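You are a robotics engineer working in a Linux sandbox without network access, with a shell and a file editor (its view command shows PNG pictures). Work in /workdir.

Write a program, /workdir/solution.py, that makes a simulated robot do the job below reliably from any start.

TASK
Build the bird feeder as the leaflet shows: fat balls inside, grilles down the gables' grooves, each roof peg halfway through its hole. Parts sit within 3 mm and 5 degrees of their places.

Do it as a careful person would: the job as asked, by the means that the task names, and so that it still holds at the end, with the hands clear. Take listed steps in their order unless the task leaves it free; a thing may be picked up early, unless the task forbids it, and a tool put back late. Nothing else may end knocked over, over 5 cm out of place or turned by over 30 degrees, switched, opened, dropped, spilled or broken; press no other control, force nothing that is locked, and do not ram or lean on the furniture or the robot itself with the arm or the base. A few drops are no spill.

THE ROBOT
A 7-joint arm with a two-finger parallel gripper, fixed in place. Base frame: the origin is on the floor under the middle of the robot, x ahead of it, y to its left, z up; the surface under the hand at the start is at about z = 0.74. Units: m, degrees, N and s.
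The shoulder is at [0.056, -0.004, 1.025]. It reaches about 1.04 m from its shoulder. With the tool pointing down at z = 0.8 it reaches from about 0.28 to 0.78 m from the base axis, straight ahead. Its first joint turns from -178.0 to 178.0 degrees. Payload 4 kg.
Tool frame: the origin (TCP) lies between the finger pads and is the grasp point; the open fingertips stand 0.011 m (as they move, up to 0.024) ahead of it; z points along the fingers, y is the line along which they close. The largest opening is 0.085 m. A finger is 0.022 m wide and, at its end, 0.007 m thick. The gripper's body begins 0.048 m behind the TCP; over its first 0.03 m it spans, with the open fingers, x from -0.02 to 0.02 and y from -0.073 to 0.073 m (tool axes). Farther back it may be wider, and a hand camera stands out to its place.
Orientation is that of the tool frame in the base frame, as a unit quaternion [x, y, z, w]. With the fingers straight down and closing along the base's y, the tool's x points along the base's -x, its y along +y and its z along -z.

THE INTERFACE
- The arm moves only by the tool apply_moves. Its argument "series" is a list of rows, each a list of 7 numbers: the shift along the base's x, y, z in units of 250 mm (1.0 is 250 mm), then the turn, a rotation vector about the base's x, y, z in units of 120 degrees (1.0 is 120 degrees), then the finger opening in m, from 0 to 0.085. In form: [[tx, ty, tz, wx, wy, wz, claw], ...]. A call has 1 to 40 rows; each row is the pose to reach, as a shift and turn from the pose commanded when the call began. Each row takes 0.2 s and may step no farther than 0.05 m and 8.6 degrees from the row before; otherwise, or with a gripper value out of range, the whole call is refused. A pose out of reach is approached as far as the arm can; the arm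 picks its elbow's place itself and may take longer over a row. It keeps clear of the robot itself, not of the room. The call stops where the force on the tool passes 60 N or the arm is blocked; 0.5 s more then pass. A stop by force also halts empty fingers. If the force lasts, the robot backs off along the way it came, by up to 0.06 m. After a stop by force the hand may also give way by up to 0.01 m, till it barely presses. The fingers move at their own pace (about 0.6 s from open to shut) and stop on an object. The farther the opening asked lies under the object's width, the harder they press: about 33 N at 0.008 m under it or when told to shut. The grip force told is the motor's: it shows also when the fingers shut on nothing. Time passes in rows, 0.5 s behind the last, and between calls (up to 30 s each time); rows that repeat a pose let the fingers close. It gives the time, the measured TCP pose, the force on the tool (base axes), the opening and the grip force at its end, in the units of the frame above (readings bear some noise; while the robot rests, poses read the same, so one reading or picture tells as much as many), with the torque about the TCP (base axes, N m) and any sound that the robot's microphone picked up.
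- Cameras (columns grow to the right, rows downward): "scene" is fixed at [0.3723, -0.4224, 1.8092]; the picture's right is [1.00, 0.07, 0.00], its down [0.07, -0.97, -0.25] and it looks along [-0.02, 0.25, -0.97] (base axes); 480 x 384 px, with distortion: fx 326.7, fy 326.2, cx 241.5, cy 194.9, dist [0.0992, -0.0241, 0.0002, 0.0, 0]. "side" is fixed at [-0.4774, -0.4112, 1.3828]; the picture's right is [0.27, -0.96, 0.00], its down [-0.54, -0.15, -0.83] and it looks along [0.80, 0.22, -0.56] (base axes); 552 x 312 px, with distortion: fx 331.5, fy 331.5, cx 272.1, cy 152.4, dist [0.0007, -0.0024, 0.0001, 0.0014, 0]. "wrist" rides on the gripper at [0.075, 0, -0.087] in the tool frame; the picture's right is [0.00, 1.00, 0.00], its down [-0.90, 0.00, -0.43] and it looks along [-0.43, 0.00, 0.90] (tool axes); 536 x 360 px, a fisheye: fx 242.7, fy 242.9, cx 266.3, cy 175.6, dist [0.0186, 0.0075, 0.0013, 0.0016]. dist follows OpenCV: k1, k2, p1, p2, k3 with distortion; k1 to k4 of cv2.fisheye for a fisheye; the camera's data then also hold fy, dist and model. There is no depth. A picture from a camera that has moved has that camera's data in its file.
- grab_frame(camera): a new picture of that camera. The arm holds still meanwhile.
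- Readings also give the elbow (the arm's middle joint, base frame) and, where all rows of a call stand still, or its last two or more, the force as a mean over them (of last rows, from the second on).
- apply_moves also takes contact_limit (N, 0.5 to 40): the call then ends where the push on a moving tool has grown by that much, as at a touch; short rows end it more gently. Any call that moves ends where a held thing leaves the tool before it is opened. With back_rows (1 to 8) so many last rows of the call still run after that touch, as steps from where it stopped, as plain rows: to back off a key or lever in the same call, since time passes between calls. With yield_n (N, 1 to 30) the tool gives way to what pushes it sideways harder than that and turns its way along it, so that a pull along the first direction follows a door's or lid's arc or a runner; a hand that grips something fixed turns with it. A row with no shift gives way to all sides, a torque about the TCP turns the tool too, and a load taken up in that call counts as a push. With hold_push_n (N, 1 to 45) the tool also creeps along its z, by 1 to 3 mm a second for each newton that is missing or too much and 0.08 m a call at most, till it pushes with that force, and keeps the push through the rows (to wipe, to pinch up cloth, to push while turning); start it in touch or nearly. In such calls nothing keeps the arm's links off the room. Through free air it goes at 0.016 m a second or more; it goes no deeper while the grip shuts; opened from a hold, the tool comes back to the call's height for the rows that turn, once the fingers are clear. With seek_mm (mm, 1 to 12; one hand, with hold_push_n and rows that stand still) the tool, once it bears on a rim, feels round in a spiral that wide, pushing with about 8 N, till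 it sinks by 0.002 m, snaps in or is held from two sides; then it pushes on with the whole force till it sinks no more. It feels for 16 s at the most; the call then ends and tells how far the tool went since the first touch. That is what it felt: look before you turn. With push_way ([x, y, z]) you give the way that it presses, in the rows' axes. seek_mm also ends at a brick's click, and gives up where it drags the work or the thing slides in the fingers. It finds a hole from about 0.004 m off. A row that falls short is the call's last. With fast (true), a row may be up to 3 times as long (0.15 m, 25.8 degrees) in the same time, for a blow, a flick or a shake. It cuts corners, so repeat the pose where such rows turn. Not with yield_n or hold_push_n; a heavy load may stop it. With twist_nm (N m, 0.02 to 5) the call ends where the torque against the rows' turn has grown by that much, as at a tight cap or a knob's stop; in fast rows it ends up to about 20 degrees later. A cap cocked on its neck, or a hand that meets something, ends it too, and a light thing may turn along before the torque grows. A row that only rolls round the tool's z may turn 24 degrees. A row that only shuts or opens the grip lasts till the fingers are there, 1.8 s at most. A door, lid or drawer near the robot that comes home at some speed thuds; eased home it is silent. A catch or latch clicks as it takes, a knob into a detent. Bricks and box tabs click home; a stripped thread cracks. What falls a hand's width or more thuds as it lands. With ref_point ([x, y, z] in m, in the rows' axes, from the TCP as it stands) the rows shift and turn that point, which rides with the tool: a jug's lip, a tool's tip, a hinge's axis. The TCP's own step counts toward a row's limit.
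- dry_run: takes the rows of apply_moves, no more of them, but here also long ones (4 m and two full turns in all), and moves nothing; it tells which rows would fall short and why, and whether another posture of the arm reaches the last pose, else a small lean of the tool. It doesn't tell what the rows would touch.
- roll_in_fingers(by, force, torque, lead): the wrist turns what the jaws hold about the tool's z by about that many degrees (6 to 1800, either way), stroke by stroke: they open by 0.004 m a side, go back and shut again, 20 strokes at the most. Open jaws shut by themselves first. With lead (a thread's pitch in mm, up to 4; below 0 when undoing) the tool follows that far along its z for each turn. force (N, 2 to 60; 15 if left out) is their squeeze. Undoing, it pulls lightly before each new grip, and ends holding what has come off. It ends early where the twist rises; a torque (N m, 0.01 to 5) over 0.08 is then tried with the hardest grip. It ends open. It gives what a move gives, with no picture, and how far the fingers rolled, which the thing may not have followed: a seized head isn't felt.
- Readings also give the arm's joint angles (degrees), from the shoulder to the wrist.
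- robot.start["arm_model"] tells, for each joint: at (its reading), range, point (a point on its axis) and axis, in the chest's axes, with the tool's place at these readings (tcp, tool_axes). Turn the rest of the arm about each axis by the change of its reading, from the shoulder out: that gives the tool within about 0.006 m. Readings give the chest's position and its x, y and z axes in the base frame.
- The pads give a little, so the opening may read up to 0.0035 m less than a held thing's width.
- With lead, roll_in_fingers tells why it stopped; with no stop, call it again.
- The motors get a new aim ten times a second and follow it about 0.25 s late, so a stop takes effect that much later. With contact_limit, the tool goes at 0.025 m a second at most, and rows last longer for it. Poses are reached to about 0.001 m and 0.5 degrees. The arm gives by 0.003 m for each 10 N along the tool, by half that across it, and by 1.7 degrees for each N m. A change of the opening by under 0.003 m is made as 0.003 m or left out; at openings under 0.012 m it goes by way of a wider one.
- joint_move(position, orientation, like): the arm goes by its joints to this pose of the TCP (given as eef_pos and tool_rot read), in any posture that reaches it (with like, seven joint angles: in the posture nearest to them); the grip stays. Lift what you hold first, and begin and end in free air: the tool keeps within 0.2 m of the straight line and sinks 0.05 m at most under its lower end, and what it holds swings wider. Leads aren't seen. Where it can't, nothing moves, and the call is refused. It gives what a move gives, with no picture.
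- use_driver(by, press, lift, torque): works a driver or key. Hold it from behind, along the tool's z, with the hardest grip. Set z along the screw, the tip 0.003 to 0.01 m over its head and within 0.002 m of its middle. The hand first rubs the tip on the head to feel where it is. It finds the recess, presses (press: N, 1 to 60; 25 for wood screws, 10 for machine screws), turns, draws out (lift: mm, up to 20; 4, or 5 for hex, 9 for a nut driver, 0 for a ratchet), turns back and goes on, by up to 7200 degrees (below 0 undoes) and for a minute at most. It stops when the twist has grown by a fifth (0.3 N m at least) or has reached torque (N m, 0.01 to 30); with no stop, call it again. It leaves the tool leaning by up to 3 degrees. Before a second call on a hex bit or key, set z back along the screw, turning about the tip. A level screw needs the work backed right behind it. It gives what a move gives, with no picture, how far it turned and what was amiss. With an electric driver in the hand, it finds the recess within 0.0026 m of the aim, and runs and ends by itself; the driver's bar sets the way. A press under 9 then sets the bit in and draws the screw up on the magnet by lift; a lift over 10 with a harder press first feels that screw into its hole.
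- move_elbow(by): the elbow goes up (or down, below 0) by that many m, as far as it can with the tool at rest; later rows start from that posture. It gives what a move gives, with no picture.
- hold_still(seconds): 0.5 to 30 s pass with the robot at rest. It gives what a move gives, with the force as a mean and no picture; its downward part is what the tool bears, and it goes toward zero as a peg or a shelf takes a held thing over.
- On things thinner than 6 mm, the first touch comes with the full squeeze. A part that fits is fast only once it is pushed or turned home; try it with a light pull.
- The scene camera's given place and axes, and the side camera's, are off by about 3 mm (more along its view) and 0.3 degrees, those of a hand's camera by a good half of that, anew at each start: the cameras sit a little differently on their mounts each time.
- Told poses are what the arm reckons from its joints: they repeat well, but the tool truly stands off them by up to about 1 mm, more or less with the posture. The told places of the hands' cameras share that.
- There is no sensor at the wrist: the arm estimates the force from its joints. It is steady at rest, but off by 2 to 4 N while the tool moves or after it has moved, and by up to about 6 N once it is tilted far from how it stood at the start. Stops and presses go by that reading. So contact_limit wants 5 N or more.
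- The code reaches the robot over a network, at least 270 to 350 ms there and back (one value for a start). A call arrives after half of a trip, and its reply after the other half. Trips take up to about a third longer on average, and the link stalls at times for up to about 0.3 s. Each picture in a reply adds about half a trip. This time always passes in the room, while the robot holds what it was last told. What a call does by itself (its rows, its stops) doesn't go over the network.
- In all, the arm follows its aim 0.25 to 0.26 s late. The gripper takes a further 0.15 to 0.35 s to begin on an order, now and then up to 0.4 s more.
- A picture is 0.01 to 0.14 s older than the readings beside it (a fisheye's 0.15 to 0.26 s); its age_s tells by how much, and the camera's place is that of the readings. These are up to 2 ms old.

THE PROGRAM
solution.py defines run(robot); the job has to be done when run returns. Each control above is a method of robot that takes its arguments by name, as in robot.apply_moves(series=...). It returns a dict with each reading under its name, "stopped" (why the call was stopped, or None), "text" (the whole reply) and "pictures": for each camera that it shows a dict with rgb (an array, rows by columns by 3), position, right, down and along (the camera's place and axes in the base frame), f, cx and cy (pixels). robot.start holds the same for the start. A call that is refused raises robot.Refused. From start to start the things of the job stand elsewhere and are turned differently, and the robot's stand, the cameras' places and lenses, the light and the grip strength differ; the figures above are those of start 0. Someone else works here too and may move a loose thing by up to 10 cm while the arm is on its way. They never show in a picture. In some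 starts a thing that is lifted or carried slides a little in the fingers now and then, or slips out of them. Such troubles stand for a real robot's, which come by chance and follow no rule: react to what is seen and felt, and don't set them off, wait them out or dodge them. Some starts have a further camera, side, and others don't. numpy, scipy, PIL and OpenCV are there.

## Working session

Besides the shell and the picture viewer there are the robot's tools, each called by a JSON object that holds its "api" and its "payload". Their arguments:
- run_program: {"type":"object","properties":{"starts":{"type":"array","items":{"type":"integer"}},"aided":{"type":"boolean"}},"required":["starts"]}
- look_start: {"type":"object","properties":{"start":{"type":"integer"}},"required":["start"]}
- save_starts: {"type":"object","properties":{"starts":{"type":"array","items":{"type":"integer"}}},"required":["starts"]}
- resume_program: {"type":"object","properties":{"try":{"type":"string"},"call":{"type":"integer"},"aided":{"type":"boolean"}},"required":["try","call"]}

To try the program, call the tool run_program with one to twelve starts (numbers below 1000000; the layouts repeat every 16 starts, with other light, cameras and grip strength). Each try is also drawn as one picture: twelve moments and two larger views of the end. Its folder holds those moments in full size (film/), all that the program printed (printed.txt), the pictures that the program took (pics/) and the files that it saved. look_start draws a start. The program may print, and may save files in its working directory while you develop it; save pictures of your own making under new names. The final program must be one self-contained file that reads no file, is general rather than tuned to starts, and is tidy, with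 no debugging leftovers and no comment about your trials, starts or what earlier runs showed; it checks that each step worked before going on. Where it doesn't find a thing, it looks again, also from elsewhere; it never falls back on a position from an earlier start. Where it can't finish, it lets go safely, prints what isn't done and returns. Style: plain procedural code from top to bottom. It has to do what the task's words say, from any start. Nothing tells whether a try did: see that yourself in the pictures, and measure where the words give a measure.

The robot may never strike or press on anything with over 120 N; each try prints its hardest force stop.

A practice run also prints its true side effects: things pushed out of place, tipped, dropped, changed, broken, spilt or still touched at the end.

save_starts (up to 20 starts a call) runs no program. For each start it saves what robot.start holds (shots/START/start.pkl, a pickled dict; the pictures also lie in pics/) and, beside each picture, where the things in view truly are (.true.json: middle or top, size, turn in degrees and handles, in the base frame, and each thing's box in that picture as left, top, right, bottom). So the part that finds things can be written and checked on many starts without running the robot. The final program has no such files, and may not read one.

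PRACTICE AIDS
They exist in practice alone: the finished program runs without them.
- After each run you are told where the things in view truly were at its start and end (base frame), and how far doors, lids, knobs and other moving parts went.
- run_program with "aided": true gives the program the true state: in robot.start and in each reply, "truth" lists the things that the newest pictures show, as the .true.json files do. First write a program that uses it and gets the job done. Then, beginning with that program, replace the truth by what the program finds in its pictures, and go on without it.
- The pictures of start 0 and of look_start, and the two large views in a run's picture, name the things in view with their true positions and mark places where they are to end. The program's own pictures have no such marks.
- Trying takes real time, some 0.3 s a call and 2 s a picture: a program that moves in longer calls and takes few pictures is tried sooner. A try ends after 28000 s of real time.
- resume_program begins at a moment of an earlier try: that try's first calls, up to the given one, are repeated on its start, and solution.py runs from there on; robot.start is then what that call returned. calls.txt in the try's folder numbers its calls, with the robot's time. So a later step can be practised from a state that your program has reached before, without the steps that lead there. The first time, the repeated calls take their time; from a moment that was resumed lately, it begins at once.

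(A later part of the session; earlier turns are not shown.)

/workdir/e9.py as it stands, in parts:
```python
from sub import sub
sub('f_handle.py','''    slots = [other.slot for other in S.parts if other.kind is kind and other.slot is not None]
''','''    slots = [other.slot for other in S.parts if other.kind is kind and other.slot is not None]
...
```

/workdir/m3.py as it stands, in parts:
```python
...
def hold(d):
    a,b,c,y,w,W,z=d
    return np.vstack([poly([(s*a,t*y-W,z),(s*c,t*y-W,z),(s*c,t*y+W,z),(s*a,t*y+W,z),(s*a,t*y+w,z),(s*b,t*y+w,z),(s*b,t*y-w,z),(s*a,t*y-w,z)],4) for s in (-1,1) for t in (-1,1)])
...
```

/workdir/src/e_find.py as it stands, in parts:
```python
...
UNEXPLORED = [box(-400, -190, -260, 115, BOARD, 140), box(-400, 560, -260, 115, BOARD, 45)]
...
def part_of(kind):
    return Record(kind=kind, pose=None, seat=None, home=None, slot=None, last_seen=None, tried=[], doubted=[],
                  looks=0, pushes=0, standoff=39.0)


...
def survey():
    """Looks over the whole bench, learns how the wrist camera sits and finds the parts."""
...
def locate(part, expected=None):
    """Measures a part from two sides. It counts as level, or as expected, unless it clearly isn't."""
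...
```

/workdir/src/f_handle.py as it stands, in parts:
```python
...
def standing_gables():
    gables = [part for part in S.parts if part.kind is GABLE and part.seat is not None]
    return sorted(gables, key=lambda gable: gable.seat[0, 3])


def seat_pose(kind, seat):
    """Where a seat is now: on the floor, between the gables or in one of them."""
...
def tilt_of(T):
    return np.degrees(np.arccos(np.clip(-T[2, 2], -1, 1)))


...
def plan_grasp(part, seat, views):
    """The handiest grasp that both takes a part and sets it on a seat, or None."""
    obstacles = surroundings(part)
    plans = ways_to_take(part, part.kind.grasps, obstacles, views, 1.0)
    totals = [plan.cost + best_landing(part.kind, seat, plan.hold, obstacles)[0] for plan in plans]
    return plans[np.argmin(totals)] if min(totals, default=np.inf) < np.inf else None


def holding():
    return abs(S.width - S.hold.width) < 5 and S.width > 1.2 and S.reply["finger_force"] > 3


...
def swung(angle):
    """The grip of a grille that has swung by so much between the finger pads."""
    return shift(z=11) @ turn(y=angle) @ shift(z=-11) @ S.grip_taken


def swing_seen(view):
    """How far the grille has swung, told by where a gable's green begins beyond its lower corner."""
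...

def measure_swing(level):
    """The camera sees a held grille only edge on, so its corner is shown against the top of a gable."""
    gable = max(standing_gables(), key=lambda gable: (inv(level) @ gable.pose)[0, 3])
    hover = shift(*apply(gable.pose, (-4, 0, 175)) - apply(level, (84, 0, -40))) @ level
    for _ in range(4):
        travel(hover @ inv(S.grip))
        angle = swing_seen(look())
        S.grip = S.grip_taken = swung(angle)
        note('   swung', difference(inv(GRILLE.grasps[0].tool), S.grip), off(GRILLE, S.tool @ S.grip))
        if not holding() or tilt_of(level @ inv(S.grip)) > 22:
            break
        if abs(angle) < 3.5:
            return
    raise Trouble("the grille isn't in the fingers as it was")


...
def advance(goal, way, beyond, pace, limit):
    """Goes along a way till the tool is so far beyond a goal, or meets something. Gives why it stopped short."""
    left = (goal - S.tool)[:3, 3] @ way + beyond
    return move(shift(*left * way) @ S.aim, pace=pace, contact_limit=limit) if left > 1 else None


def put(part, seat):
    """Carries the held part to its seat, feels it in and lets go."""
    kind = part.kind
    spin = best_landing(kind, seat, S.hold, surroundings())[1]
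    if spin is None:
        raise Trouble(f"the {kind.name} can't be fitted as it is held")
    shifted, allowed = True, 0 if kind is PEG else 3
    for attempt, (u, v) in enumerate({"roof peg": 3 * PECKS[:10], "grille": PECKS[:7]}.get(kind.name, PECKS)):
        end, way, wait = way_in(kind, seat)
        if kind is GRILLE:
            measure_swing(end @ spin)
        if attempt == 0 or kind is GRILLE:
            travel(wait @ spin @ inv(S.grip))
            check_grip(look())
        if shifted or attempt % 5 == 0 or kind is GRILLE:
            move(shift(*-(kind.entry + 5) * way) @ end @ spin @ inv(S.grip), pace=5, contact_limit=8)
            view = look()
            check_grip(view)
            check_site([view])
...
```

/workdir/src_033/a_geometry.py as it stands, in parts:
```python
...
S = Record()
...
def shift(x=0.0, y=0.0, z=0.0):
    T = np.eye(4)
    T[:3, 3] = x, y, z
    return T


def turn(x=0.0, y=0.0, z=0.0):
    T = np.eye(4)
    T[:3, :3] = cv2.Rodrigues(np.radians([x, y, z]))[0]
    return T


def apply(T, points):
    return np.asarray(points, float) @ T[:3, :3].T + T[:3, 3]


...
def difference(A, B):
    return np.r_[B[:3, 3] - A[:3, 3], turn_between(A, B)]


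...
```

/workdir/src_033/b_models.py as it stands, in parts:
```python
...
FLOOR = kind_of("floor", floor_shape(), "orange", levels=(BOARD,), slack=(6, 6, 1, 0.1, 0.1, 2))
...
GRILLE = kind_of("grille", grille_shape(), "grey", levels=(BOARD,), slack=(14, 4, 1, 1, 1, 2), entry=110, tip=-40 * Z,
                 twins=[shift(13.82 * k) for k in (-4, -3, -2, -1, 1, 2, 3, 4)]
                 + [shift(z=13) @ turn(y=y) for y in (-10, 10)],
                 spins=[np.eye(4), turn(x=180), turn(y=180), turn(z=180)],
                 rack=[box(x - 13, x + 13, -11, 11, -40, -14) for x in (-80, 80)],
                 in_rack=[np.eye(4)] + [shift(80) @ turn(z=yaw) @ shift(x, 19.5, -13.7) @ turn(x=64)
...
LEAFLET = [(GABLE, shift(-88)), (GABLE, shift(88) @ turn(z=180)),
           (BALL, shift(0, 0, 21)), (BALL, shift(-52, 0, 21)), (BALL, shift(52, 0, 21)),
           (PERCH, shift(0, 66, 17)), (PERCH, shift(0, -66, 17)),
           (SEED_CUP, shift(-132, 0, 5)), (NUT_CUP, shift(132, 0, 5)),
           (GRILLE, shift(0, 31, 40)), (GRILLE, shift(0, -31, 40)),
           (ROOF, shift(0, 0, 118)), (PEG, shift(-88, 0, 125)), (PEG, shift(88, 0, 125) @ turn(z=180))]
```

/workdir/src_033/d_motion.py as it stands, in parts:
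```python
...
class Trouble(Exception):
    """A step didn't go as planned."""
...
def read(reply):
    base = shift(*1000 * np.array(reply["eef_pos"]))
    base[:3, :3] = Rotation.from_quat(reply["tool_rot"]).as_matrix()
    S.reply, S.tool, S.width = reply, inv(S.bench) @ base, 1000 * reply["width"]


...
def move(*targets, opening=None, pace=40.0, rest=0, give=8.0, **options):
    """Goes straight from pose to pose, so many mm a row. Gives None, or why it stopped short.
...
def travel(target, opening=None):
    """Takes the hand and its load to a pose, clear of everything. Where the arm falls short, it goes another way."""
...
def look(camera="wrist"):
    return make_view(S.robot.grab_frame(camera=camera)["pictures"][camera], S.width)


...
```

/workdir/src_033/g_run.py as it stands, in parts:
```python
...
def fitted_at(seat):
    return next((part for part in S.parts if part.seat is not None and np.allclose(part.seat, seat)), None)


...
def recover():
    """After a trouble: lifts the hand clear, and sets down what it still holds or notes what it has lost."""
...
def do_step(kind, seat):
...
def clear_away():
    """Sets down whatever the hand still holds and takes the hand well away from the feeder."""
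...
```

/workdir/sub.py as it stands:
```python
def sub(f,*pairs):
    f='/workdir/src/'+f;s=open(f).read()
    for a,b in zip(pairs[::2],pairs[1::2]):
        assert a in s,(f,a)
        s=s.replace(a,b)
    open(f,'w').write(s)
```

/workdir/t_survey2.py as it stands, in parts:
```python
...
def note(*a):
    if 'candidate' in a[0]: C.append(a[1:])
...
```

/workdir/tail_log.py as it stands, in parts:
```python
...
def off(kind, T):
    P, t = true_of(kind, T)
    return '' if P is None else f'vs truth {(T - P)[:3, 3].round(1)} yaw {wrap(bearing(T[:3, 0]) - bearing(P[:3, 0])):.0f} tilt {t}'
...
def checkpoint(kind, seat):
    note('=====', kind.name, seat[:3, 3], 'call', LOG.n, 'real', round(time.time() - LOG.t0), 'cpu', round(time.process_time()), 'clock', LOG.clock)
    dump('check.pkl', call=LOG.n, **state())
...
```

View /workdir/v/o.png

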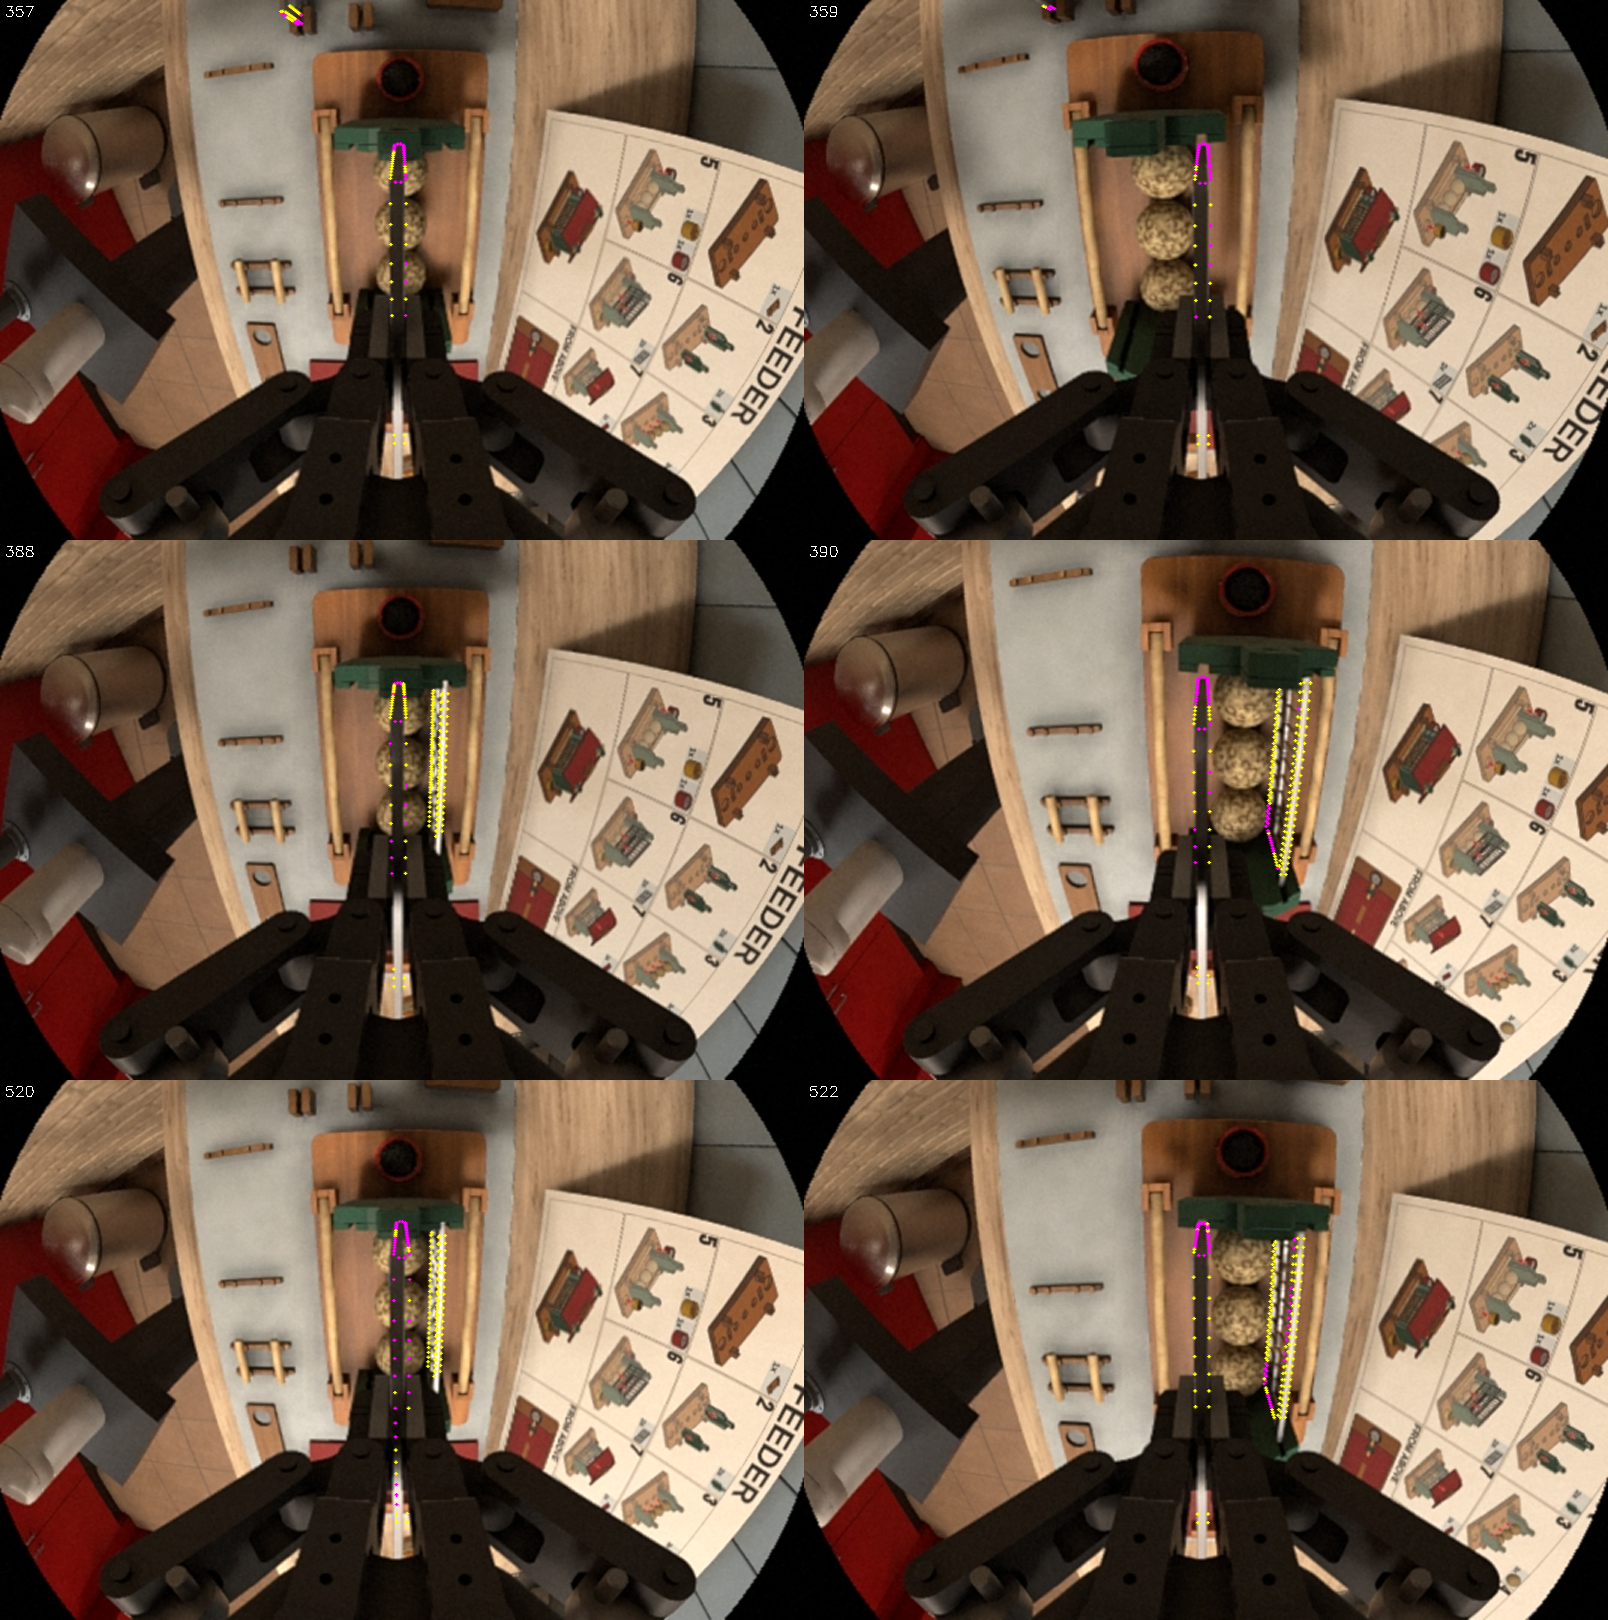

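```bash
cd /workdir && cat src/c_sight.py | sed -n 1,140p; cat slides.py | head -40
```

```text
# ---------------------------------------------------------------- pictures

MOUNT = shift(75, 0, -87.35) @ turn(y=-25.5) @ turn(z=90)


def make_view(picture, opening):
    base = shift(*1000 * np.array(picture["position"]))
    base[:3, :3] = Rotation.from_matrix(np.c_[picture["right"], picture["down"], picture["along"]]).as_matrix()
    rgb = cv2.GaussianBlur(picture["rgb"].astype(np.float32), (0, 0), 0.7)
    return Record(base=base, lens=picture, rgb=rgb, opening=opening, on_wrist=picture["model"] == "fisheye", maps={})


def camera_of(view):
    return inv(S.bench) @ view.base @ (S.mount_error if view.on_wrist else np.eye(4))


def tool_of(view):
    return inv(S.bench) @ view.base @ inv(MOUNT)


def project(view, points):
    """Pixels of points, and which of them lie in the picture."""
    x, y, z = np.moveaxis(apply(inv(camera_of(view)), points), -1, 0)
    lens, k = view.lens, view.lens["dist"]
    radius = np.hypot(x, y) + 1e-9
    angle = np.minimum(np.arctan2(radius, z), 1.4)
    if view.on_wrist:
        scale = angle * np.polyval([k[3], k[2], k[1], k[0], 1], angle ** 2) / radius
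    else:
        scale = np.tan(angle) * np.polyval([k[4], k[1], k[0], 1], np.tan(angle) ** 2) / radius
    pixels = np.stack([lens["f"] * x * scale + lens["cx"], lens["fy"] * y * scale + lens["cy"]], axis=-1)
    height, width = view.rgb.shape[:2]
    inside = ((pixels > 3) & (pixels < (width - 4, height - 4))).all(axis=-1)
    return pixels, inside & (angle < (1.03 if view.on_wrist else 0.8))


def sample(image, pixels):
    pixels = pixels.astype(np.float32)
    return cv2.remap(image, pixels[..., 0], pixels[..., 1], cv2.INTER_LINEAR)


def moved_planes(T, planes):
    return [p @ inv(T) for p in planes]


def hand_planes(view):
    if not view.on_wrist:
        return []
    if "hand" not in view.maps:
        view.maps["hand"] = [planes_of(points) for points in finger_solids(view.opening) + PALM[:1]]
    return moved_planes(tool_of(view), view.maps["hand"])


def hidden(points, eye, blockers, grow):
    """Which points a convex blocker, grown by so many mm, hides from the eye."""
    if not blockers or not len(points):
        return np.zeros(len(points), bool)
    planes, starts = np.vstack(blockers), np.cumsum([0] + [len(p) for p in blockers[:-1]])
    rate = (points - eye) @ planes[:, :3].T + 1e-9
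    crossing = (grow - planes[:, :3] @ eye - planes[:, 3]) / rate
    enter = np.maximum.reduceat(np.where(rate < 0, crossing, 0), starts, axis=1)
    leave = np.minimum.reduceat(np.where(rate > 0, crossing, 1), starts, axis=1)
    return (np.maximum(enter, 0) < np.minimum(leave, 1)).any(axis=1)


def ramp(value, low, high):
    return np.clip((value - low) / (high - low), 0, 1)


def colour_map(view, colour):
    """How well each pixel fits a colour, from 0 to 1, with the board's grey as white."""
    if colour not in view.maps:
        red, green, blue = np.log(cv2.GaussianBlur(view.rgb, (0, 0), 0.6) / S.white + 0.03).transpose(2, 0, 1)
        warm, sallow = red - green, 2 * green - red - blue
        view.maps[colour] = {
            "green": lambda: ramp(warm - 0.1 * ramp(green, -1.0, -1.6), -0.08, -0.22),
            "red": lambda: ramp(sallow, -0.25, -0.55),
            "yellow": lambda: ramp(sallow, 0.22, 0.55) * ramp(warm, -0.08, 0.0),
            "nutty": lambda: ramp(warm, 0.25, 0.38) * ramp(abs(sallow), 0.4, 0.22),
            "dark": lambda: ramp(green, -0.5, -0.9) * ramp(abs(sallow), 0.6, 0.35),
            "orange": lambda: ramp(warm, 0.2, 0.32) * ramp(abs(sallow), 0.35, 0.22),
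            "pale": lambda: (ramp(sallow, 0.03, 0.09) * ramp(sallow, 0.45, 0.3) * ramp(warm, 0.02, 0.08)
                             * ramp(warm, 0.38, 0.28) * ramp(green, -1.6, -1.1)),
            "grey": lambda: ramp(np.hypot(warm, green - blue), 0.35, 0.15),
            "mesh": lambda: cv2.GaussianBlur(ramp(abs(green - cv2.GaussianBlur(green, (0, 0), 2.5)), 0.01, 0.06)
                                             * cv2.erode(colour_map(view, "grey"), np.ones((5, 5))), (0, 0), 1.5),
        }[colour]().astype(np.float32)
    return view.maps[colour]


def visible_edges(kind, T, view, others):
    """Edge samples that a view shows of a part at T, in the part's frame, and which are on its outline."""
    eye = camera_of(view)[:3, 3]
    own_eye, edges = apply(inv(T), eye), kind.shape.edges
    sight = (own_eye - edges[:, :3]) / norm(own_eye - edges[:, :3], axis=1)[:, None]
    one, two = (sight * edges[:, 6:9]).sum(axis=1), (sight * edges[:, 9:12]).sum(axis=1)
    bend = (edges[:, 6:9] * edges[:, 9:12]).sum(axis=1)
    outline = one * two < 0
    crease = (np.minimum(one, two) > 0.08) & ((bend < 0.87) | (bend > 0.99999))
    keep = (outline | crease) & (abs((sight * edges[:, 3:6]).sum(axis=1)) < 0.995)
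    edges, outline = edges[keep], outline[keep]
    points = apply(T, edges[:, :3])
    keep = project(view, points)[1] & ~hidden(edges[:, :3], own_eye, kind.shape.planes, -0.3)
    keep &= ~hidden(points, eye, hand_planes(view), 0.8) & ~hidden(points, eye, others, -0.5)
    return edges[keep], outline[keep]


def match_edges(kind, T, view, edges, outline, width):
    """For each sample: its place, its pixels per mm across the edge, the offset seen and the trust in it."""
    points, R = apply(T, edges[:, :3]), T[:3, :3]
    pixels = project(view, points)[0]
    slopes = np.stack([project(view, points + 0.1 * axis)[0] - pixels for axis in np.eye(3)], axis=2) / 0.1
    along = np.einsum("nij,nj->ni", slopes, edges[:, 3:6] @ R.T)
    along /= norm(along, axis=1)[:, None] + 1e-9
    across = np.c_[along[:, 1], -along[:, 0]]
    gain = np.einsum("nij,ni->nj", slopes, across)
    outward = np.where((gain * ((edges[:, 6:9] + edges[:, 9:12]) @ R.T)).sum(axis=1) < 0, -1, 1)[:, None]
    across, gain = across * outward, gain * outward
    steps = np.arange(-2 * width - 3, 2 * width + 3.1, 0.5)
    strip = pixels[:, None] + steps[None, :, None] * across[:, None]
    profile = sum(sample(view.rgb, strip + k * along[:, None]) for k in (-1.5, 0, 1.5)) / 3
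    tint = sample(colour_map(view, kind.colour), strip)
    deeper = sample(colour_map(view, kind.colour), strip[:, :-8] - 2 * across[:, None])
    contrast = norm(profile[:, 2:] - profile[:, :-2], axis=2)[:, 2:-2] / S.white.mean()
    before, here, after = contrast[:, :-2], contrast[:, 1:-1], contrast[:, 2:]
    peak = (here > before) & (here >= after)
    offset = steps[4:-4] + peak * 0.25 * (before - after) / np.minimum(before - 2 * here + after, -1e-9)
    inner, outer = np.maximum(tint[:, :-8], deeper), tint[:, 8:]
    fitting = np.where(outline[:, None] & (kind.colour != "grey"), inner * (1 - 0.6 * outer), np.maximum(inner, outer))
    trust = peak * here ** 2 / (here ** 2 + 0.04 ** 2) * (0.1 + 0.9 * fitting) * np.exp(-(offset / width) ** 2 / 4)
    best = (trust * np.sqrt(here) * np.exp(-(offset / width) ** 2 / 4)).argmax(axis=1)
    index = np.arange(len(best))
    return points, gain, offset[index, best], trust[index, best]


def fit(kind, T, views, spread, frame=None, others=(), widths=(5, 3.5, 2.5, 1.7, 1.2, 0.9, 0.9)):
    """Moves a part's pose until its edges lie on those in the views.

    spread is how far it may be off along and about the axes of frame. Gives the pose and the share of edges seen."""
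"""truth-based slides: the held part's true middle in the tool frame, per picture"""
exec(open('dev.py').read())
for d in sorted(glob.glob(f'/workdir/runs/{sys.argv[1]}')):
    E=[]
    with open(d+'/log.pkl','rb') as f:
        while True:
            try: E.append(pickle.load(f))
            except EOFError: break
    prev=None
    for i,e in enumerate(E):
        if e['held'] is None: prev=None; continue
        use(e);k=S.held.kind;P,t=true_of(k,S.tool@S.grip)
        if P is None: continue
        name,dz=TRUE[k.name];mid=P[:3,3]-dz*Z
        rel=apply(inv(S.tool),mid);est=apply(S.grip,-dz*Z)
        ref=est if prev is None else prev
        if norm(rel-ref)>3.5: print(d[-8:],i,e['call'],k.name,'first' if prev is None else 'later',(rel-ref).round(1),'tilt',t)
        prev=rel
```

```bash
cd /workdir && for r in runs/0*; do [ -f $r/log.txt ] && grep -H ' swung .*vs truth' $r/log.txt | sed 's/runs.//; s/.log.txt//' | awk '{s=$0; sub(/.*swung \[/,"",s); split(s,a," "); if (a[5]>1.5||a[5]<-1.5) print}'; done | cut -c1-170; ls runs/*/log.pkl | wc -l; du -sh runs
```

```text
018_start211:[455/24]  swung [-3.64 0. -3.18 0. -6.5 0.] vs truth [10.1 0.4 4.2] yaw 0 tilt 1
018_start211:[457/25]  swung [-5.72 0. -6.18 -0. -11.75 0.] vs truth [7.1 0. 7.7] yaw 0 tilt 7
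018_start211:[459/26]  swung [-5.63 0. -6.03 -0. -11.5 -0.] vs truth [6.8 0.7 8.1] yaw 0 tilt 12
018_start211:[475/31]  swung [-4.16 0. -3.88 -0. -7.75 0.] vs truth [9.5 0.1 4.2] yaw 0 tilt 0
018_start211:[477/32]  swung [-5.63 0. -6.03 -0. -11.5 0.] vs truth [7.4 -0.2 7.2] yaw -0 tilt 8
019_start208:[376/8]  swung [5.89 0. 4.52 0. 11.25 0.] vs truth [-3.3 -0.1 -3.9] yaw -0 tilt 6
019_start208:[378/9]  swung [4.79 0. 3.73 0. 9.25 -0.] vs truth [-1.8 -0.6 -3.3] yaw -0 tilt 6
022_start322:[325/89]  swung [6.37 0. 6.42 0. 11.75 0.] vs truth [6.5 -0.1 -6.6] yaw 180 tilt 0
022_start322:[327/90]  swung [6.82 0. 6.7 0. 12.5 -0.] vs truth [7.5 0.2 -4.6] yaw 180 tilt 11
022_start322:[341/94]  swung [6.67 0. 6.61 0. 12.25 -0.] vs truth [7.1 -0.1 -4.3] yaw 180 tilt 12
022_start322:[356/98]  swung [6.67 0. 6.61 0. 12.25 -0.] vs truth [6.9 -0.3 -4.8] yaw -180 tilt 12
022_start322:[370/102]  swung [6.82 0. 6.7 0. 12.5 -0.] vs truth [6.4 0.3 -4.1] yaw -180 tilt 12
022_start322:[387/106]  swung [4.92 0. 5.45 0. 9.25 -0.] vs truth [3.7 0.3 -7.5] yaw -180 tilt 23
022_start322:[406/110]  swung [5.06 0. 5.55 0. 9.5 0.] vs truth [2.8 -0.1 -8.5] yaw 180 tilt 19
022_start322:[416/113]  swung [5.06 0. 5.55 0. 9.5 0.] vs truth [3.9 -0.2 -8.8] yaw 180 tilt 20
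022_start326:[393/99]  swung [2.15 0. 1.1 0. 3.25 0.] vs truth [0.1 -0.5 2.3] yaw 180 tilt 3
022_start331:[354/100]  swung [0.6 0. 0.67 0. 2. 0.] vs truth [-0.2 -0.1 2.5] yaw 180 tilt 2
022_start331:[369/103]  swung [0.6 0. 0.67 0. 2. 0.] vs truth [-0.4 -0.8 1.9] yaw 180 tilt 0
022_start331:[404/112]  swung [1.23 0. 0.71 0. 2. 0.] vs truth [-0.2 -0.8 -1.2] yaw -0 tilt 0
022_start335:[403/110]  swung [-1.99 0. -1.65 0. -2. 0.] vs truth [0.8 -0.3 0.3] yaw -180 tilt 0
023_start407:[341/90]  swung [5.94 0. 5.04 0. 11.75 0.] vs truth [35. 1.2 -5.2] yaw 180 tilt 0
023_start407:[343/91]  swung [13.01 0. 8.86 -0. 23.5 0.] vs truth [28.8 0.3 -2.9] yaw 180 tilt 12
025_start609:[380/104]  swung [-2.36 0. -2.88 0. -5.25 0.] vs truth [-8.9 0.3 -4.7] yaw -180 tilt 3
025_start609:[382/105]  swung [-4.57 0. -5.91 -0. -10.75 0.] vs truth [-6.4 -0.4 -1.] yaw -180 tilt 8
025_start609:[384/106]  swung [-4.48 0. -5.76 -0. -10.5 0.] vs truth [-6.4 0.3 -0.5] yaw 180 tilt 14
025_start612:[396/104]  swung [2.1 0. 1.41 0. 4.5 0.] vs truth [0.1 -0.2 2.7] yaw 180 tilt 4
025_start612:[398/105]  swung [1.85 0. 1.18 0. 4. -0.] vs truth [0.4 0.4 3.3] yaw 180 tilt 0
026_start708:[401/129]  swung [1.67 0. 1.08 0. 3.25 0.] vs truth [0.1 -0.3 9.4] yaw 0 tilt 0
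026_start708:[420/133]  swung [2.43 0. 1.76 0. 4.75 0.] vs truth [1.2 0.2 8.8] yaw -0 tilt 2
026_start708:[439/137]  swung [3.2 0. 2.42 0. 6.25 0.] vs truth [0.5 -0.3 9.7] yaw -0 tilt 1
026_start716:[255/81]  swung [6.05 0. 3.46 0. 8.75 0.] vs truth [0.3 0.6 0.] yaw -0 tilt 0
026_start716:[265/84]  swung [5.92 0. 3.36 0. 8.5 0.] vs truth [0. 1.3 0.7] yaw 0 tilt 1
028_start818:[781/288]  swung [-2.35 0. -2.05 0. -4.5 0.] vs truth [-6.5 -0.4 2.3] yaw 0 tilt 0
028_start818:[783/289]  swung [-4.04 0. -4.23 0. -8.5 0.] vs truth [-4.6 -0.3 5.7] yaw -0 tilt 4
028_start818:[785/290]  swung [-3.94 0. -4.09 0. -8.25 0.] vs truth [-5. -0.2 5.] yaw -0 tilt 8
028_start821:[406/107]  swung [1.28 0. 1.57 0. 2.75 0.] vs truth [-1.1 -1. -0.7] yaw 0 tilt 180
030_start1003:[348/96]  swung [0.53 0. 0.8 0. 1.75 0.] vs truth [0.2 0.5 -1.7] yaw -0 tilt 0
030_start1005:[529/114]  swung [2.18 0. 2.14 0. 3.25 0.] vs truth [-0.6 -0.3 0.6] yaw -180 tilt 2
031_start1108:[323/89]  swung [0.66 0. 1.54 0. 2. 0.] vs truth [1.1 0.3 12.1] yaw -180 tilt 0
031_start1108:[339/93]  swung [1.29 0. 2.13 0. 3.25 0.] vs truth [0.6 -0.1 11.7] yaw -180 tilt 0
031_start1108:[358/97]  swung [1.81 0. 2.59 0. 4.25 0.] vs truth [1. -0.1 12.2] yaw -180 tilt 1
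031_start1108:[371/100]  swung [4.1 0. 4.45 0. 8.5 -0.] vs truth [1.3 -0.4 10.9] yaw -180 tilt 2
031_start1108:[373/101]  swung [4.1 0. 4.45 0. 8.5 -0.] vs truth [1.7 -0.6 11.5] yaw -180 tilt 1
169
13G	runs
```

```bash
cd /workdir && cp -r src src_034 && cat build.py && cat > e10.py <<'E'
from sub import sub
sub('f_handle.py', '''def measure_swing(level):
    """The camera sees a held grille only edge on, so its corner is shown against the top of a gable."""
    gable = max(standing_gables(), key=lambda gable: (inv(level) @ gable.pose)[0, 3])
    hover = shift(*apply(gable.pose, (-4, 0, 175)) - apply(level, (84, 0, -40))) @ level
    for _ in range(4):
        travel(hover @ inv(S.grip))
        angle = swing_seen(look())
        S.grip = S.grip_taken = swung(angle)
        note('   swung', difference(inv(GRILLE.grasps[0].tool), S.grip), off(GRILLE, S.tool @ S.grip))
        if not holding() or tilt_of(level @ inv(S.grip)) > 22:
            break
        if abs(angle) < 3.5:
            return
    raise Trouble("the grille isn't in the fingers as it was")
''', '''def show_corner(level, gable, felt):
    """The camera sees a held grille only edge on, so its corner is shown against the top of a gable. A corner that
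    is off tells of a swing or, once the lower edge has been felt, of a slide along it. Gives how far it was off."""
    hover, total = shift(*apply(gable.pose, (-4, 0, 175)) - apply(level, (84, 0, -40))) @ level, 0
    for _ in range(4):
        travel(hover @ inv(S.grip))
        angle = swing_seen(look())
        S.grip = S.grip_taken = S.grip_taken @ shift(1.35 * angle) if felt else swung(angle)
        total += angle
        note('   swung', difference(inv(GRILLE.grasps[0].tool), S.grip), off(GRILLE, S.tool @ S.grip))
        if not holding() or tilt_of(level @ inv(S.grip)) > 22:
            break
        if abs(angle) < 3.5:
            return abs(total)
    raise Trouble("the grille isn't in the fingers as it was")


def feel_edge(level, gable):
    """Touches the grille's lower edge on a gable's top, before and behind the pads, to learn how it hangs."""
    top, sunk = apply(gable.pose, 142 * Z), []
    for x in (3, 53):
        touch = shift(*top - apply(level, (x, 0, -40))) @ level @ inv(S.grip)
        travel(shift(z=25) @ touch)
        if not advance(touch, -Z, 15, 1.5, 6):
            raise Trouble("the grille isn't in the fingers as it was")
        sunk.append(-40 - apply(inv(S.tool @ S.grip), top)[2])
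        move(shift(z=25) @ S.aim, pace=6)
    swing = np.degrees((sunk[1] - sunk[0]) / 50)
    note('   felt', np.array(sunk), round(swing, 1))
    S.grip = S.grip_taken = S.grip_taken @ shift(28, 0, -40 - np.mean(sunk)) @ turn(y=swing) @ shift(-28, 0, 40)


def measure_hang(level, doubtful):
    """Measures how the grille hangs in the fingers: by sight and, if it may have slid, by touch as well."""
    gable = max(standing_gables(), key=lambda gable: (inv(level) @ gable.pose)[0, 3])
    if show_corner(level, gable, False) > 1.5 or doubtful:
        feel_edge(level, gable)
        show_corner(level, gable, True)
        S.hold = Record(tool=inv(S.grip), width=S.hold.width)
''',
'''            measure_swing(end @ spin)''', '''            measure_hang(end @ spin, attempt > 0)''')
E
PYTHONPATH=. python e10.py && cat sub.py && cat tail_droptest.py | head -60
```

```text
import sys,glob
s=''.join(open(f).read() for f in sorted(glob.glob('/workdir/src/*.py')))
for t in sys.argv[1:]: s+=open(f'/workdir/tail_{t}.py').read()
open('/workdir/solution.py','w').write(s); compile(s,'s','exec'); print(len(s.splitlines()),'lines')
def sub(f,*pairs):
    f='/workdir/src/'+f;s=open(f).read()
    for a,b in zip(pairs[::2],pairs[1::2]):
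        assert a in s,(f,a)
        s=s.replace(a,b)
    open(f,'w').write(s)

real_put = put
def put(part, seat):
    if TODO.pop(id(seat), None):
        kind = part.kind
        spin = best_landing(kind, seat, S.hold, surroundings())[1]
        target = way_in(kind, seat)[2] @ spin @ inv(S.grip)
        obstacles = surroundings()
        A = risen(S.aim, obstacles)
        path = [A] + next(routes(A, risen(target, obstacles), obstacles))
        k = RNG[0].integers(0, max(1, int(0.6 * len(path)))) * (RNG[0].random() < 0.55)
        keep = S.opening
        if k: move(*path[:k])
        move(path[k], opening=min(85, S.hold.width + 12), rest=2)
        note('DROP', kind.name, k, len(path), p6(S.tool)[:3])
        S.reply['finger_force'] = 0
        raise Trouble('forced drop')
    real_put(part, seat)
TODO, RNG = {}, []
def real_run(robot):
    S.robot, S.bench, S.mount_error = robot, shift(z=776), np.eye(4)
    S.floor, S.held, S.racks, S.unexplored, S.searches = part_of(FLOOR), None, [], UNEXPLORED, 0
    S.parts = [S.floor] + [part_of(kind) for kind, _ in LEAFLET]
    read(robot.start)
    S.aim, S.opening = S.tool, 85.0
    RNG.append(np.random.default_rng(int(robot.start['pictures']['wrist']['rgb'].sum())))
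    survey()
    order, drops = PLANS[RNG[0].integers(len(PLANS))]
    TODO.update({id(LEAFLET[k][1]): True for k in drops})
    for step in order:
        checkpoint(*LEAFLET[step])
        try:
            do_step(*LEAFLET[step])
        except Exception as e:
            note('FAILED', LEAFLET[step][0].name, repr(e) if isinstance(e, Trouble) else traceback.format_exc())
            if step < 2: break
            try: recover()
            except Exception: pass
    clear_away()
PLANS = [((0, 1, 5, 6, 7, 8, 9, 10, 11, 12), (7, 9, 10, 11, 12)), ((0, 1, 5, 6, 7, 8, 9, 10, 11, 13), (8, 9, 10, 11, 13))]
```

```bash
cd /workdir && cat > tail_slide.py <<'E'

real_take = take
FAKE = []
def take(part, plan):
    if part.kind is not GRILLE or not FAKE or not any(plan.hold is h for h in GRILLE.grasps):
        return real_take(part, plan)
    dx, dz, a = FAKE.pop()
    P = shift(dx, 0, dz) @ shift(z=11) @ turn(y=a) @ shift(z=-11)
    hold = plan.hold
    plan.hold = Record(tool=hold.tool @ inv(P), width=hold.width, cost=0)
    real_take(part, plan)
    note('FAKE', dx, dz, a, 'true grip', difference(inv(GRILLE.grasps[0].tool), S.grip))
    S.hold, S.grip = hold, inv(P) @ S.grip
    S.grip_taken = S.grip
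def real_run(robot):
    S.robot, S.bench, S.mount_error = robot, shift(z=776), np.eye(4)
    S.floor, S.held, S.racks, S.unexplored, S.searches = part_of(FLOOR), None, [], UNEXPLORED, 0
    S.parts = [S.floor] + [part_of(kind) for kind, _ in LEAFLET]
    read(robot.start)
    S.aim, S.opening = S.tool, 85.0
    rng = np.random.default_rng(int(robot.start['pictures']['wrist']['rgb'].sum()))
    survey()
    cases = [(0, 10, 0), (0, 12, 3), (-7, 4, 0), (6, 6, -4), (0, 0, 8), (3, 9, -6), (0, 5, 0), (-3, 8, 5)]
    cases = [cases[k] for k in rng.permutation(len(cases))]
    for n, step in enumerate((0, 1, 9, 9, 10, 10)):
        kind, seat = LEAFLET[step]
        checkpoint(kind, seat)
        try:
            if kind is GRILLE:
                FAKE[:] = [cases.pop()]
                part = fitted_at(seat)
                if part:
                    views = locate(part, seat_pose(kind, seat))
                    try:
                        take(part, plan_grasp(part, seat, views))
                        put(part, seat)
                    except Trouble as e:
                        note('TROUBLE', e); recover()
            do_step(kind, seat)
        except Exception as e:
            note('FAILED', kind.name, repr(e) if isinstance(e, Trouble) else traceback.format_exc())
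            break
    clear_away()
E
python build.py log slide
```

```text
1884 lines
```

{"api": "run_program", "payload": {"starts": [2100,2101,2102,2103,2107,2110], "aided": true}}

```text
start 2100: the program ran to its end; ended at 677 s after 311 calls; force stops 0; side effects: none; picture: runs/035_start2100/film.png
truly, at the start (base frame, m): green gable middle [0.792, -0.12, 0.832], turned -135.0 degrees; wire grille middle [0.706, -0.072, 0.792], turned -135.0 degrees; short roof peg middle [0.383, -0.246, 0.767], turned -135.0 degrees; long perch middle [0.498, -0.131, 0.767], turned -135.0 degrees; sunflower seed cup middle [0.699, 0.095, 0.761], turned 47.0 degrees; green gable middle [0.742, -0.17, 0.832], turned 45.0 degrees; wire grille middle [0.668, -0.033, 0.792], turned -135.0 degrees; short roof peg middle [0.351, -0.214, 0.767], turned -135.0 degrees; long perch middle [0.467, -0.099, 0.767], turned -135.0 degrees; peanut cup middle [0.574, 0.017, 0.767], turned -21.0 degrees; fat ball middle [0.293, -0.279, 0.781], turned -135.0 degrees; fat ball middle [0.216, -0.3, 0.776], turned 124.0 degrees; fat ball middle [0.135, -0.482, 0.764], turned -107.0 degrees; red feeder roof middle [0.306, -0.48, 0.78], turned 42.0 degrees; feeder floor middle [0.538, -0.29, 0.776], turned -135.0 degrees; joinery board middle [0.499, -0.251, 0.759], turned -135.0 degrees
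truly, at the end (base frame, m): green gable middle [0.475, -0.352, 0.838], turned -135.0 degrees; wire grille middle [0.559, -0.312, 0.816], turned -135.0 degrees; short roof peg middle [0.383, -0.246, 0.767], turned -135.0 degrees; long perch middle [0.498, -0.131, 0.767], turned -135.0 degrees; sunflower seed cup middle [0.699, 0.095, 0.761], turned 47.0 degrees; green gable middle [0.6, -0.228, 0.838], turned 44.0 degrees; wire grille middle [0.516, -0.268, 0.816], turned 45.0 degrees; short roof peg middle [0.351, -0.214, 0.767], turned -135.0 degrees; long perch middle [0.467, -0.099, 0.767], turned -135.0 degrees; peanut cup middle [0.574, 0.017, 0.767], turned -21.0 degrees; fat ball middle [0.293, -0.279, 0.781], turned -135.0 degrees; fat ball middle [0.216, -0.3, 0.776], turned 124.0 degrees; fat ball middle [0.135, -0.482, 0.764], turned -107.0 degrees; red feeder roof middle [0.306, -0.48, 0.78], turned 42.0 degrees; joinery board middle [0.499, -0.251, 0.759], turned -135.0 degrees; feeder floor middle [0.538, -0.29, 0.776], turned -135.0 degrees

start 2101: the program ran to its end; ended at 662 s after 304 calls; force stops 0; side effects: none; picture: runs/035_start2101/film.png
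truly, at the start (base frame, m): green gable middle [0.495, 0.375, 0.832], turned -90.0 degrees; wire grille middle [0.4, 0.349, 0.792], turned -90.0 degrees; short roof peg middle [0.295, -0.003, 0.767], turned -90.0 degrees; long perch middle [0.295, 0.16, 0.767], turned -90.0 degrees; sunflower seed cup middle [0.265, 0.455, 0.763], turned 133.0 degrees; green gable middle [0.495, 0.305, 0.832], turned 90.0 degrees; wire grille middle [0.345, 0.349, 0.792], turned -90.0 degrees; short roof peg middle [0.25, -0.003, 0.767], turned -90.0 degrees; long perch middle [0.25, 0.16, 0.767], turned -90.0 degrees; peanut cup middle [0.177, 0.298, 0.76], turned 102.0 degrees; fat ball middle [0.255, -0.09, 0.781], turned -90.0 degrees; fat ball middle [0.218, -0.283, 0.776], turned 29.0 degrees; fat ball middle [0.39, -0.319, 0.764], turned 8.0 degrees; red feeder roof middle [0.425, -0.2, 0.78], turned 0.0 degrees
truly, at the end (base frame, m): green gable middle [0.436, -0.013, 0.838], turned -90.0 degrees; wire grille middle [0.466, 0.074, 0.816], turned -90.0 degrees; short roof peg middle [0.295, -0.003, 0.767], turned -90.0 degrees; long perch middle [0.295, 0.16, 0.767], turned -90.0 degrees; sunflower seed cup middle [0.265, 0.456, 0.763], turned 130.0 degrees; green gable middle [0.435, 0.163, 0.838], turned 89.0 degrees; wire grille middle [0.405, 0.075, 0.816], turned -90.0 degrees; short roof peg middle [0.25, -0.003, 0.767], turned -90.0 degrees; long perch middle [0.25, 0.16, 0.767], turned -90.0 degrees; peanut cup middle [0.177, 0.298, 0.76], turned 102.0 degrees; fat ball middle [0.255, -0.09, 0.781], turned -90.0 degrees; fat ball middle [0.218, -0.283, 0.776], turned 29.0 degrees; fat ball middle [0.39, -0.319, 0.764], turned 8.0 degrees; red feeder roof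 middle [0.425, -0.2, 0.78], turned 0.0 degrees; joinery board middle [0.38, 0.075, 0.759], turned -90.0 degrees; feeder floor middle [0.435, 0.075, 0.776], turned -90.0 degrees

start 2102: the program ran to its end; ended at 610 s after 286 calls; force stops 0; side effects: none; picture: runs/035_start2102/film.png
truly, at the start (base frame, m): green gable middle [0.686, -0.085, 0.832], turned -135.0 degrees; wire grille middle [0.6, -0.036, 0.792], turned -135.0 degrees; short roof peg middle [0.277, -0.211, 0.767], turned -135.0 degrees; long perch middle [0.392, -0.096, 0.767], turned -135.0 degrees; sunflower seed cup middle [0.715, 0.008, 0.761], turned -92.0 degrees; green gable middle [0.636, -0.134, 0.832], turned 45.0 degrees; wire grille middle [0.561, 0.003, 0.792], turned -135.0 degrees; short roof peg middle [0.245, -0.179, 0.767], turned -135.0 degrees; long perch middle [0.361, -0.064, 0.767], turned -135.0 degrees; peanut cup middle [0.499, 0.008, 0.767], turned -68.0 degrees; fat ball middle [0.187, -0.244, 0.781], turned -135.0 degrees; fat ball middle [0.131, -0.301, 0.781], turned -135.0 degrees; fat ball middle [-0.054, -0.399, 0.764], turned -164.0 degrees; red feeder roof middle [0.23, -0.442, 0.78], turned -45.0 degrees; joinery board middle [0.393, -0.216, 0.759], turned -135.0 degrees
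truly, at the end (base frame, m): green gable middle [0.37, -0.317, 0.838], turned -135.0 degrees; wire grille middle [0.455, -0.276, 0.816], turned -135.0 degrees; short roof peg middle [0.277, -0.211, 0.767], turned -135.0 degrees; long perch middle [0.392, -0.096, 0.767], turned -135.0 degrees; sunflower seed cup middle [0.716, 0.009, 0.761], turned -92.0 degrees; green gable middle [0.494, -0.192, 0.838], turned 45.0 degrees; wire grille middle [0.41, -0.233, 0.816], turned -135.0 degrees; short roof peg middle [0.245, -0.179, 0.767], turned -135.0 degrees; long perch middle [0.361, -0.064, 0.767], turned -135.0 degrees; peanut cup middle [0.499, 0.008, 0.767], turned -68.0 degrees; fat ball middle [0.187, -0.244, 0.781], turned -135.0 degrees; fat ball middle [0.131, -0.301, 0.781], turned -135.0 degrees; fat ball middle [-0.054, -0.399, 0.764], turned -164.0 degrees; red feeder roof middle [0.23, -0.442, 0.78], turned -45.0 degrees; joinery board middle [0.393, -0.216, 0.759], turned -135.0 degrees; feeder floor middle [0.432, -0.255, 0.776], turned -135.0 degrees

start 2103: the program ran to its end; ended at 695 s after 312 calls; force stops 0; side effects: none; picture: runs/035_start2103/film.png
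truly, at the start (base frame, m): green gable middle [0.65, -0.191, 0.832], turned -135.0 degrees; wire grille middle [0.565, -0.142, 0.792], turned -135.0 degrees; short roof peg middle [0.242, -0.317, 0.767], turned -135.0 degrees; long perch middle [0.357, -0.202, 0.767], turned -135.0 degrees; sunflower seed cup middle [0.453, 0.002, 0.767], turned -42.0 degrees; green gable middle [0.601, -0.241, 0.832], turned 45.0 degrees; wire grille middle [0.526, -0.103, 0.792], turned -135.0 degrees; short roof peg middle [0.21, -0.285, 0.767], turned -135.0 degrees; long perch middle [0.325, -0.17, 0.767], turned -135.0 degrees; peanut cup middle [0.267, -0.15, 0.761], turned 173.0 degrees; fat ball middle [-0.047, -0.483, 0.764], turned 113.0 degrees; fat ball middle [0.095, -0.407, 0.781], turned -135.0 degrees; fat ball middle [0.039, -0.463, 0.781], turned -135.0 degrees; red feeder roof middle [0.194, -0.548, 0.78], turned -45.0 degrees; feeder floor middle [0.396, -0.361, 0.776], turned -135.0 degrees; joinery board middle [0.357, -0.322, 0.759], turned -135.0 degrees
truly, at the end (base frame, m): green gable middle [0.334, -0.423, 0.838], turned -134.0 degrees; wire grille middle [0.418, -0.382, 0.816], turned -135.0 degrees; short roof peg middle [0.242, -0.317, 0.767], turned -135.0 degrees; long perch middle [0.357, -0.202, 0.767], turned -135.0 degrees; sunflower seed cup middle [0.453, 0.002, 0.767], turned -42.0 degrees; green gable middle [0.458, -0.298, 0.838], turned 45.0 degrees; wire grille middle [0.375, -0.339, 0.816], turned -135.0 degrees; short roof peg middle [0.21, -0.285, 0.767], turned -135.0 degrees; long perch middle [0.325, -0.17, 0.767], turned -135.0 degrees; peanut cup middle [0.267, -0.15, 0.761], turned 172.0 degrees; fat ball middle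 [-0.047, -0.483, 0.764], turned 113.0 degrees; fat ball middle [0.095, -0.407, 0.781], turned -135.0 degrees; fat ball middle [0.039, -0.463, 0.781], turned -135.0 degrees; red feeder roof middle [0.194, -0.548, 0.78], turned -45.0 degrees; joinery board middle [0.357, -0.322, 0.759], turned -135.0 degrees; feeder floor middle [0.396, -0.361, 0.776], turned -135.0 degrees

start 2107: the program ran to its end; ended at 602 s after 288 calls; force stops 0; side effects: none; picture: runs/035_start2107/film.png
truly, at the start (base frame, m): green gable middle [0.495, 0.425, 0.832], turned -90.0 degrees; wire grille middle [0.4, 0.399, 0.792], turned -90.0 degrees; short roof peg middle [0.295, 0.047, 0.767], turned -90.0 degrees; long perch middle [0.295, 0.21, 0.767], turned -90.0 degrees; sunflower seed cup middle [0.199, 0.437, 0.762], turned -119.0 degrees; green gable middle [0.495, 0.355, 0.832], turned 90.0 degrees; wire grille middle [0.345, 0.399, 0.792], turned -90.0 degrees; short roof peg middle [0.25, 0.047, 0.767], turned -90.0 degrees; long perch middle [0.25, 0.21, 0.767], turned -90.0 degrees; peanut cup middle [0.453, 0.475, 0.767], turned -21.0 degrees; fat ball middle [0.255, -0.04, 0.781], turned -90.0 degrees; fat ball middle [0.255, -0.12, 0.781], turned -90.0 degrees; fat ball middle [0.193, -0.251, 0.764], turned -35.0 degrees; red feeder roof middle [0.425, -0.15, 0.78], turned 0.0 degrees; feeder floor middle [0.435, 0.125, 0.776], turned -90.0 degrees; joinery board middle [0.38, 0.125, 0.759], turned -90.0 degrees
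truly, at the end (base frame, m): green gable middle [0.435, 0.037, 0.838], turned -89.0 degrees; wire grille middle [0.466, 0.126, 0.816], turned -90.0 degrees; short roof peg middle [0.295, 0.047, 0.767], turned -90.0 degrees; long perch middle [0.295, 0.21, 0.767], turned -90.0 degrees; sunflower seed cup middle [0.199, 0.437, 0.762], turned -119.0 degrees; green gable middle [0.435, 0.213, 0.838], turned 90.0 degrees; wire grille middle [0.404, 0.126, 0.816], turned -90.0 degrees; short roof peg middle [0.25, 0.047, 0.767], turned -90.0 degrees; long perch middle [0.25, 0.21, 0.767], turned -90.0 degrees; peanut cup middle [0.453, 0.475, 0.767], turned -21.0 degrees; fat ball middle [0.255, -0.04, 0.781], turned -90.0 degrees; fat ball middle [0.255, -0.12, 0.781], turned -90.0 degrees; fat ball middle [0.193, -0.251, 0.764], turned -35.0 degrees; red feeder roof middle [0.425, -0.15, 0.78], turned 0.0 degrees; joinery board middle [0.38, 0.125, 0.759], turned -90.0 degrees; feeder floor middle [0.435, 0.125, 0.776], turned -90.0 degrees

start 2110: the program ran to its end; ended at 647 s after 286 calls; force stops 0; side effects: none; picture: runs/035_start2110/film.png
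truly, at the start (base frame, m): green gable middle [0.757, -0.085, 0.832], turned -135.0 degrees; wire grille middle [0.671, -0.036, 0.792], turned -135.0 degrees; short roof peg middle [0.348, -0.211, 0.767], turned -135.0 degrees; long perch middle [0.463, -0.096, 0.767], turned -135.0 degrees; sunflower seed cup middle [0.56, 0.075, 0.767], turned 52.0 degrees; green gable middle [0.707, -0.134, 0.832], turned 45.0 degrees; wire grille middle [0.632, 0.003, 0.792], turned -135.0 degrees; short roof peg middle [0.316, -0.179, 0.767], turned -135.0 degrees; long perch middle [0.431, -0.064, 0.767], turned -135.0 degrees; peanut cup middle [0.428, 0.007, 0.762], turned -160.0 degrees; fat ball middle [0.258, -0.244, 0.781], turned -135.0 degrees; fat ball middle [0.201, -0.301, 0.781], turned -135.0 degrees; fat ball middle [0.145, -0.357, 0.781], turned -135.0 degrees; red feeder roof middle [0.3, -0.442, 0.78], turned -45.0 degrees; joinery board middle [0.463, -0.216, 0.759], turned -135.0 degrees; feeder floor middle [0.502, -0.255, 0.776], turned -135.0 degrees
truly, at the end (base frame, m): green gable middle [0.44, -0.317, 0.838], turned -136.0 degrees; wire grille middle [0.523, -0.278, 0.816], turned -135.0 degrees; short roof peg middle [0.348, -0.211, 0.767], turned -135.0 degrees; long perch middle [0.463, -0.096, 0.767], turned -135.0 degrees; sunflower seed cup middle [0.56, 0.075, 0.767], turned 52.0 degrees; green gable middle [0.565, -0.193, 0.838], turned 45.0 degrees; wire grille middle [0.481, -0.233, 0.816], turned -135.0 degrees; short roof peg middle [0.316, -0.179, 0.767], turned -135.0 degrees; long perch middle [0.431, -0.064, 0.767], turned -135.0 degrees; peanut cup middle [0.428, 0.007, 0.762], turned -161.0 degrees; fat ball middle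 [0.258, -0.244, 0.781], turned -135.0 degrees; fat ball middle [0.201, -0.301, 0.781], turned -135.0 degrees; fat ball middle [0.145, -0.357, 0.781], turned -135.0 degrees; red feeder roof middle [0.3, -0.442, 0.78], turned -45.0 degrees; joinery board middle [0.463, -0.216, 0.759], turned -135.0 degrees; feeder floor middle [0.502, -0.255, 0.776], turned -135.0 degrees
```

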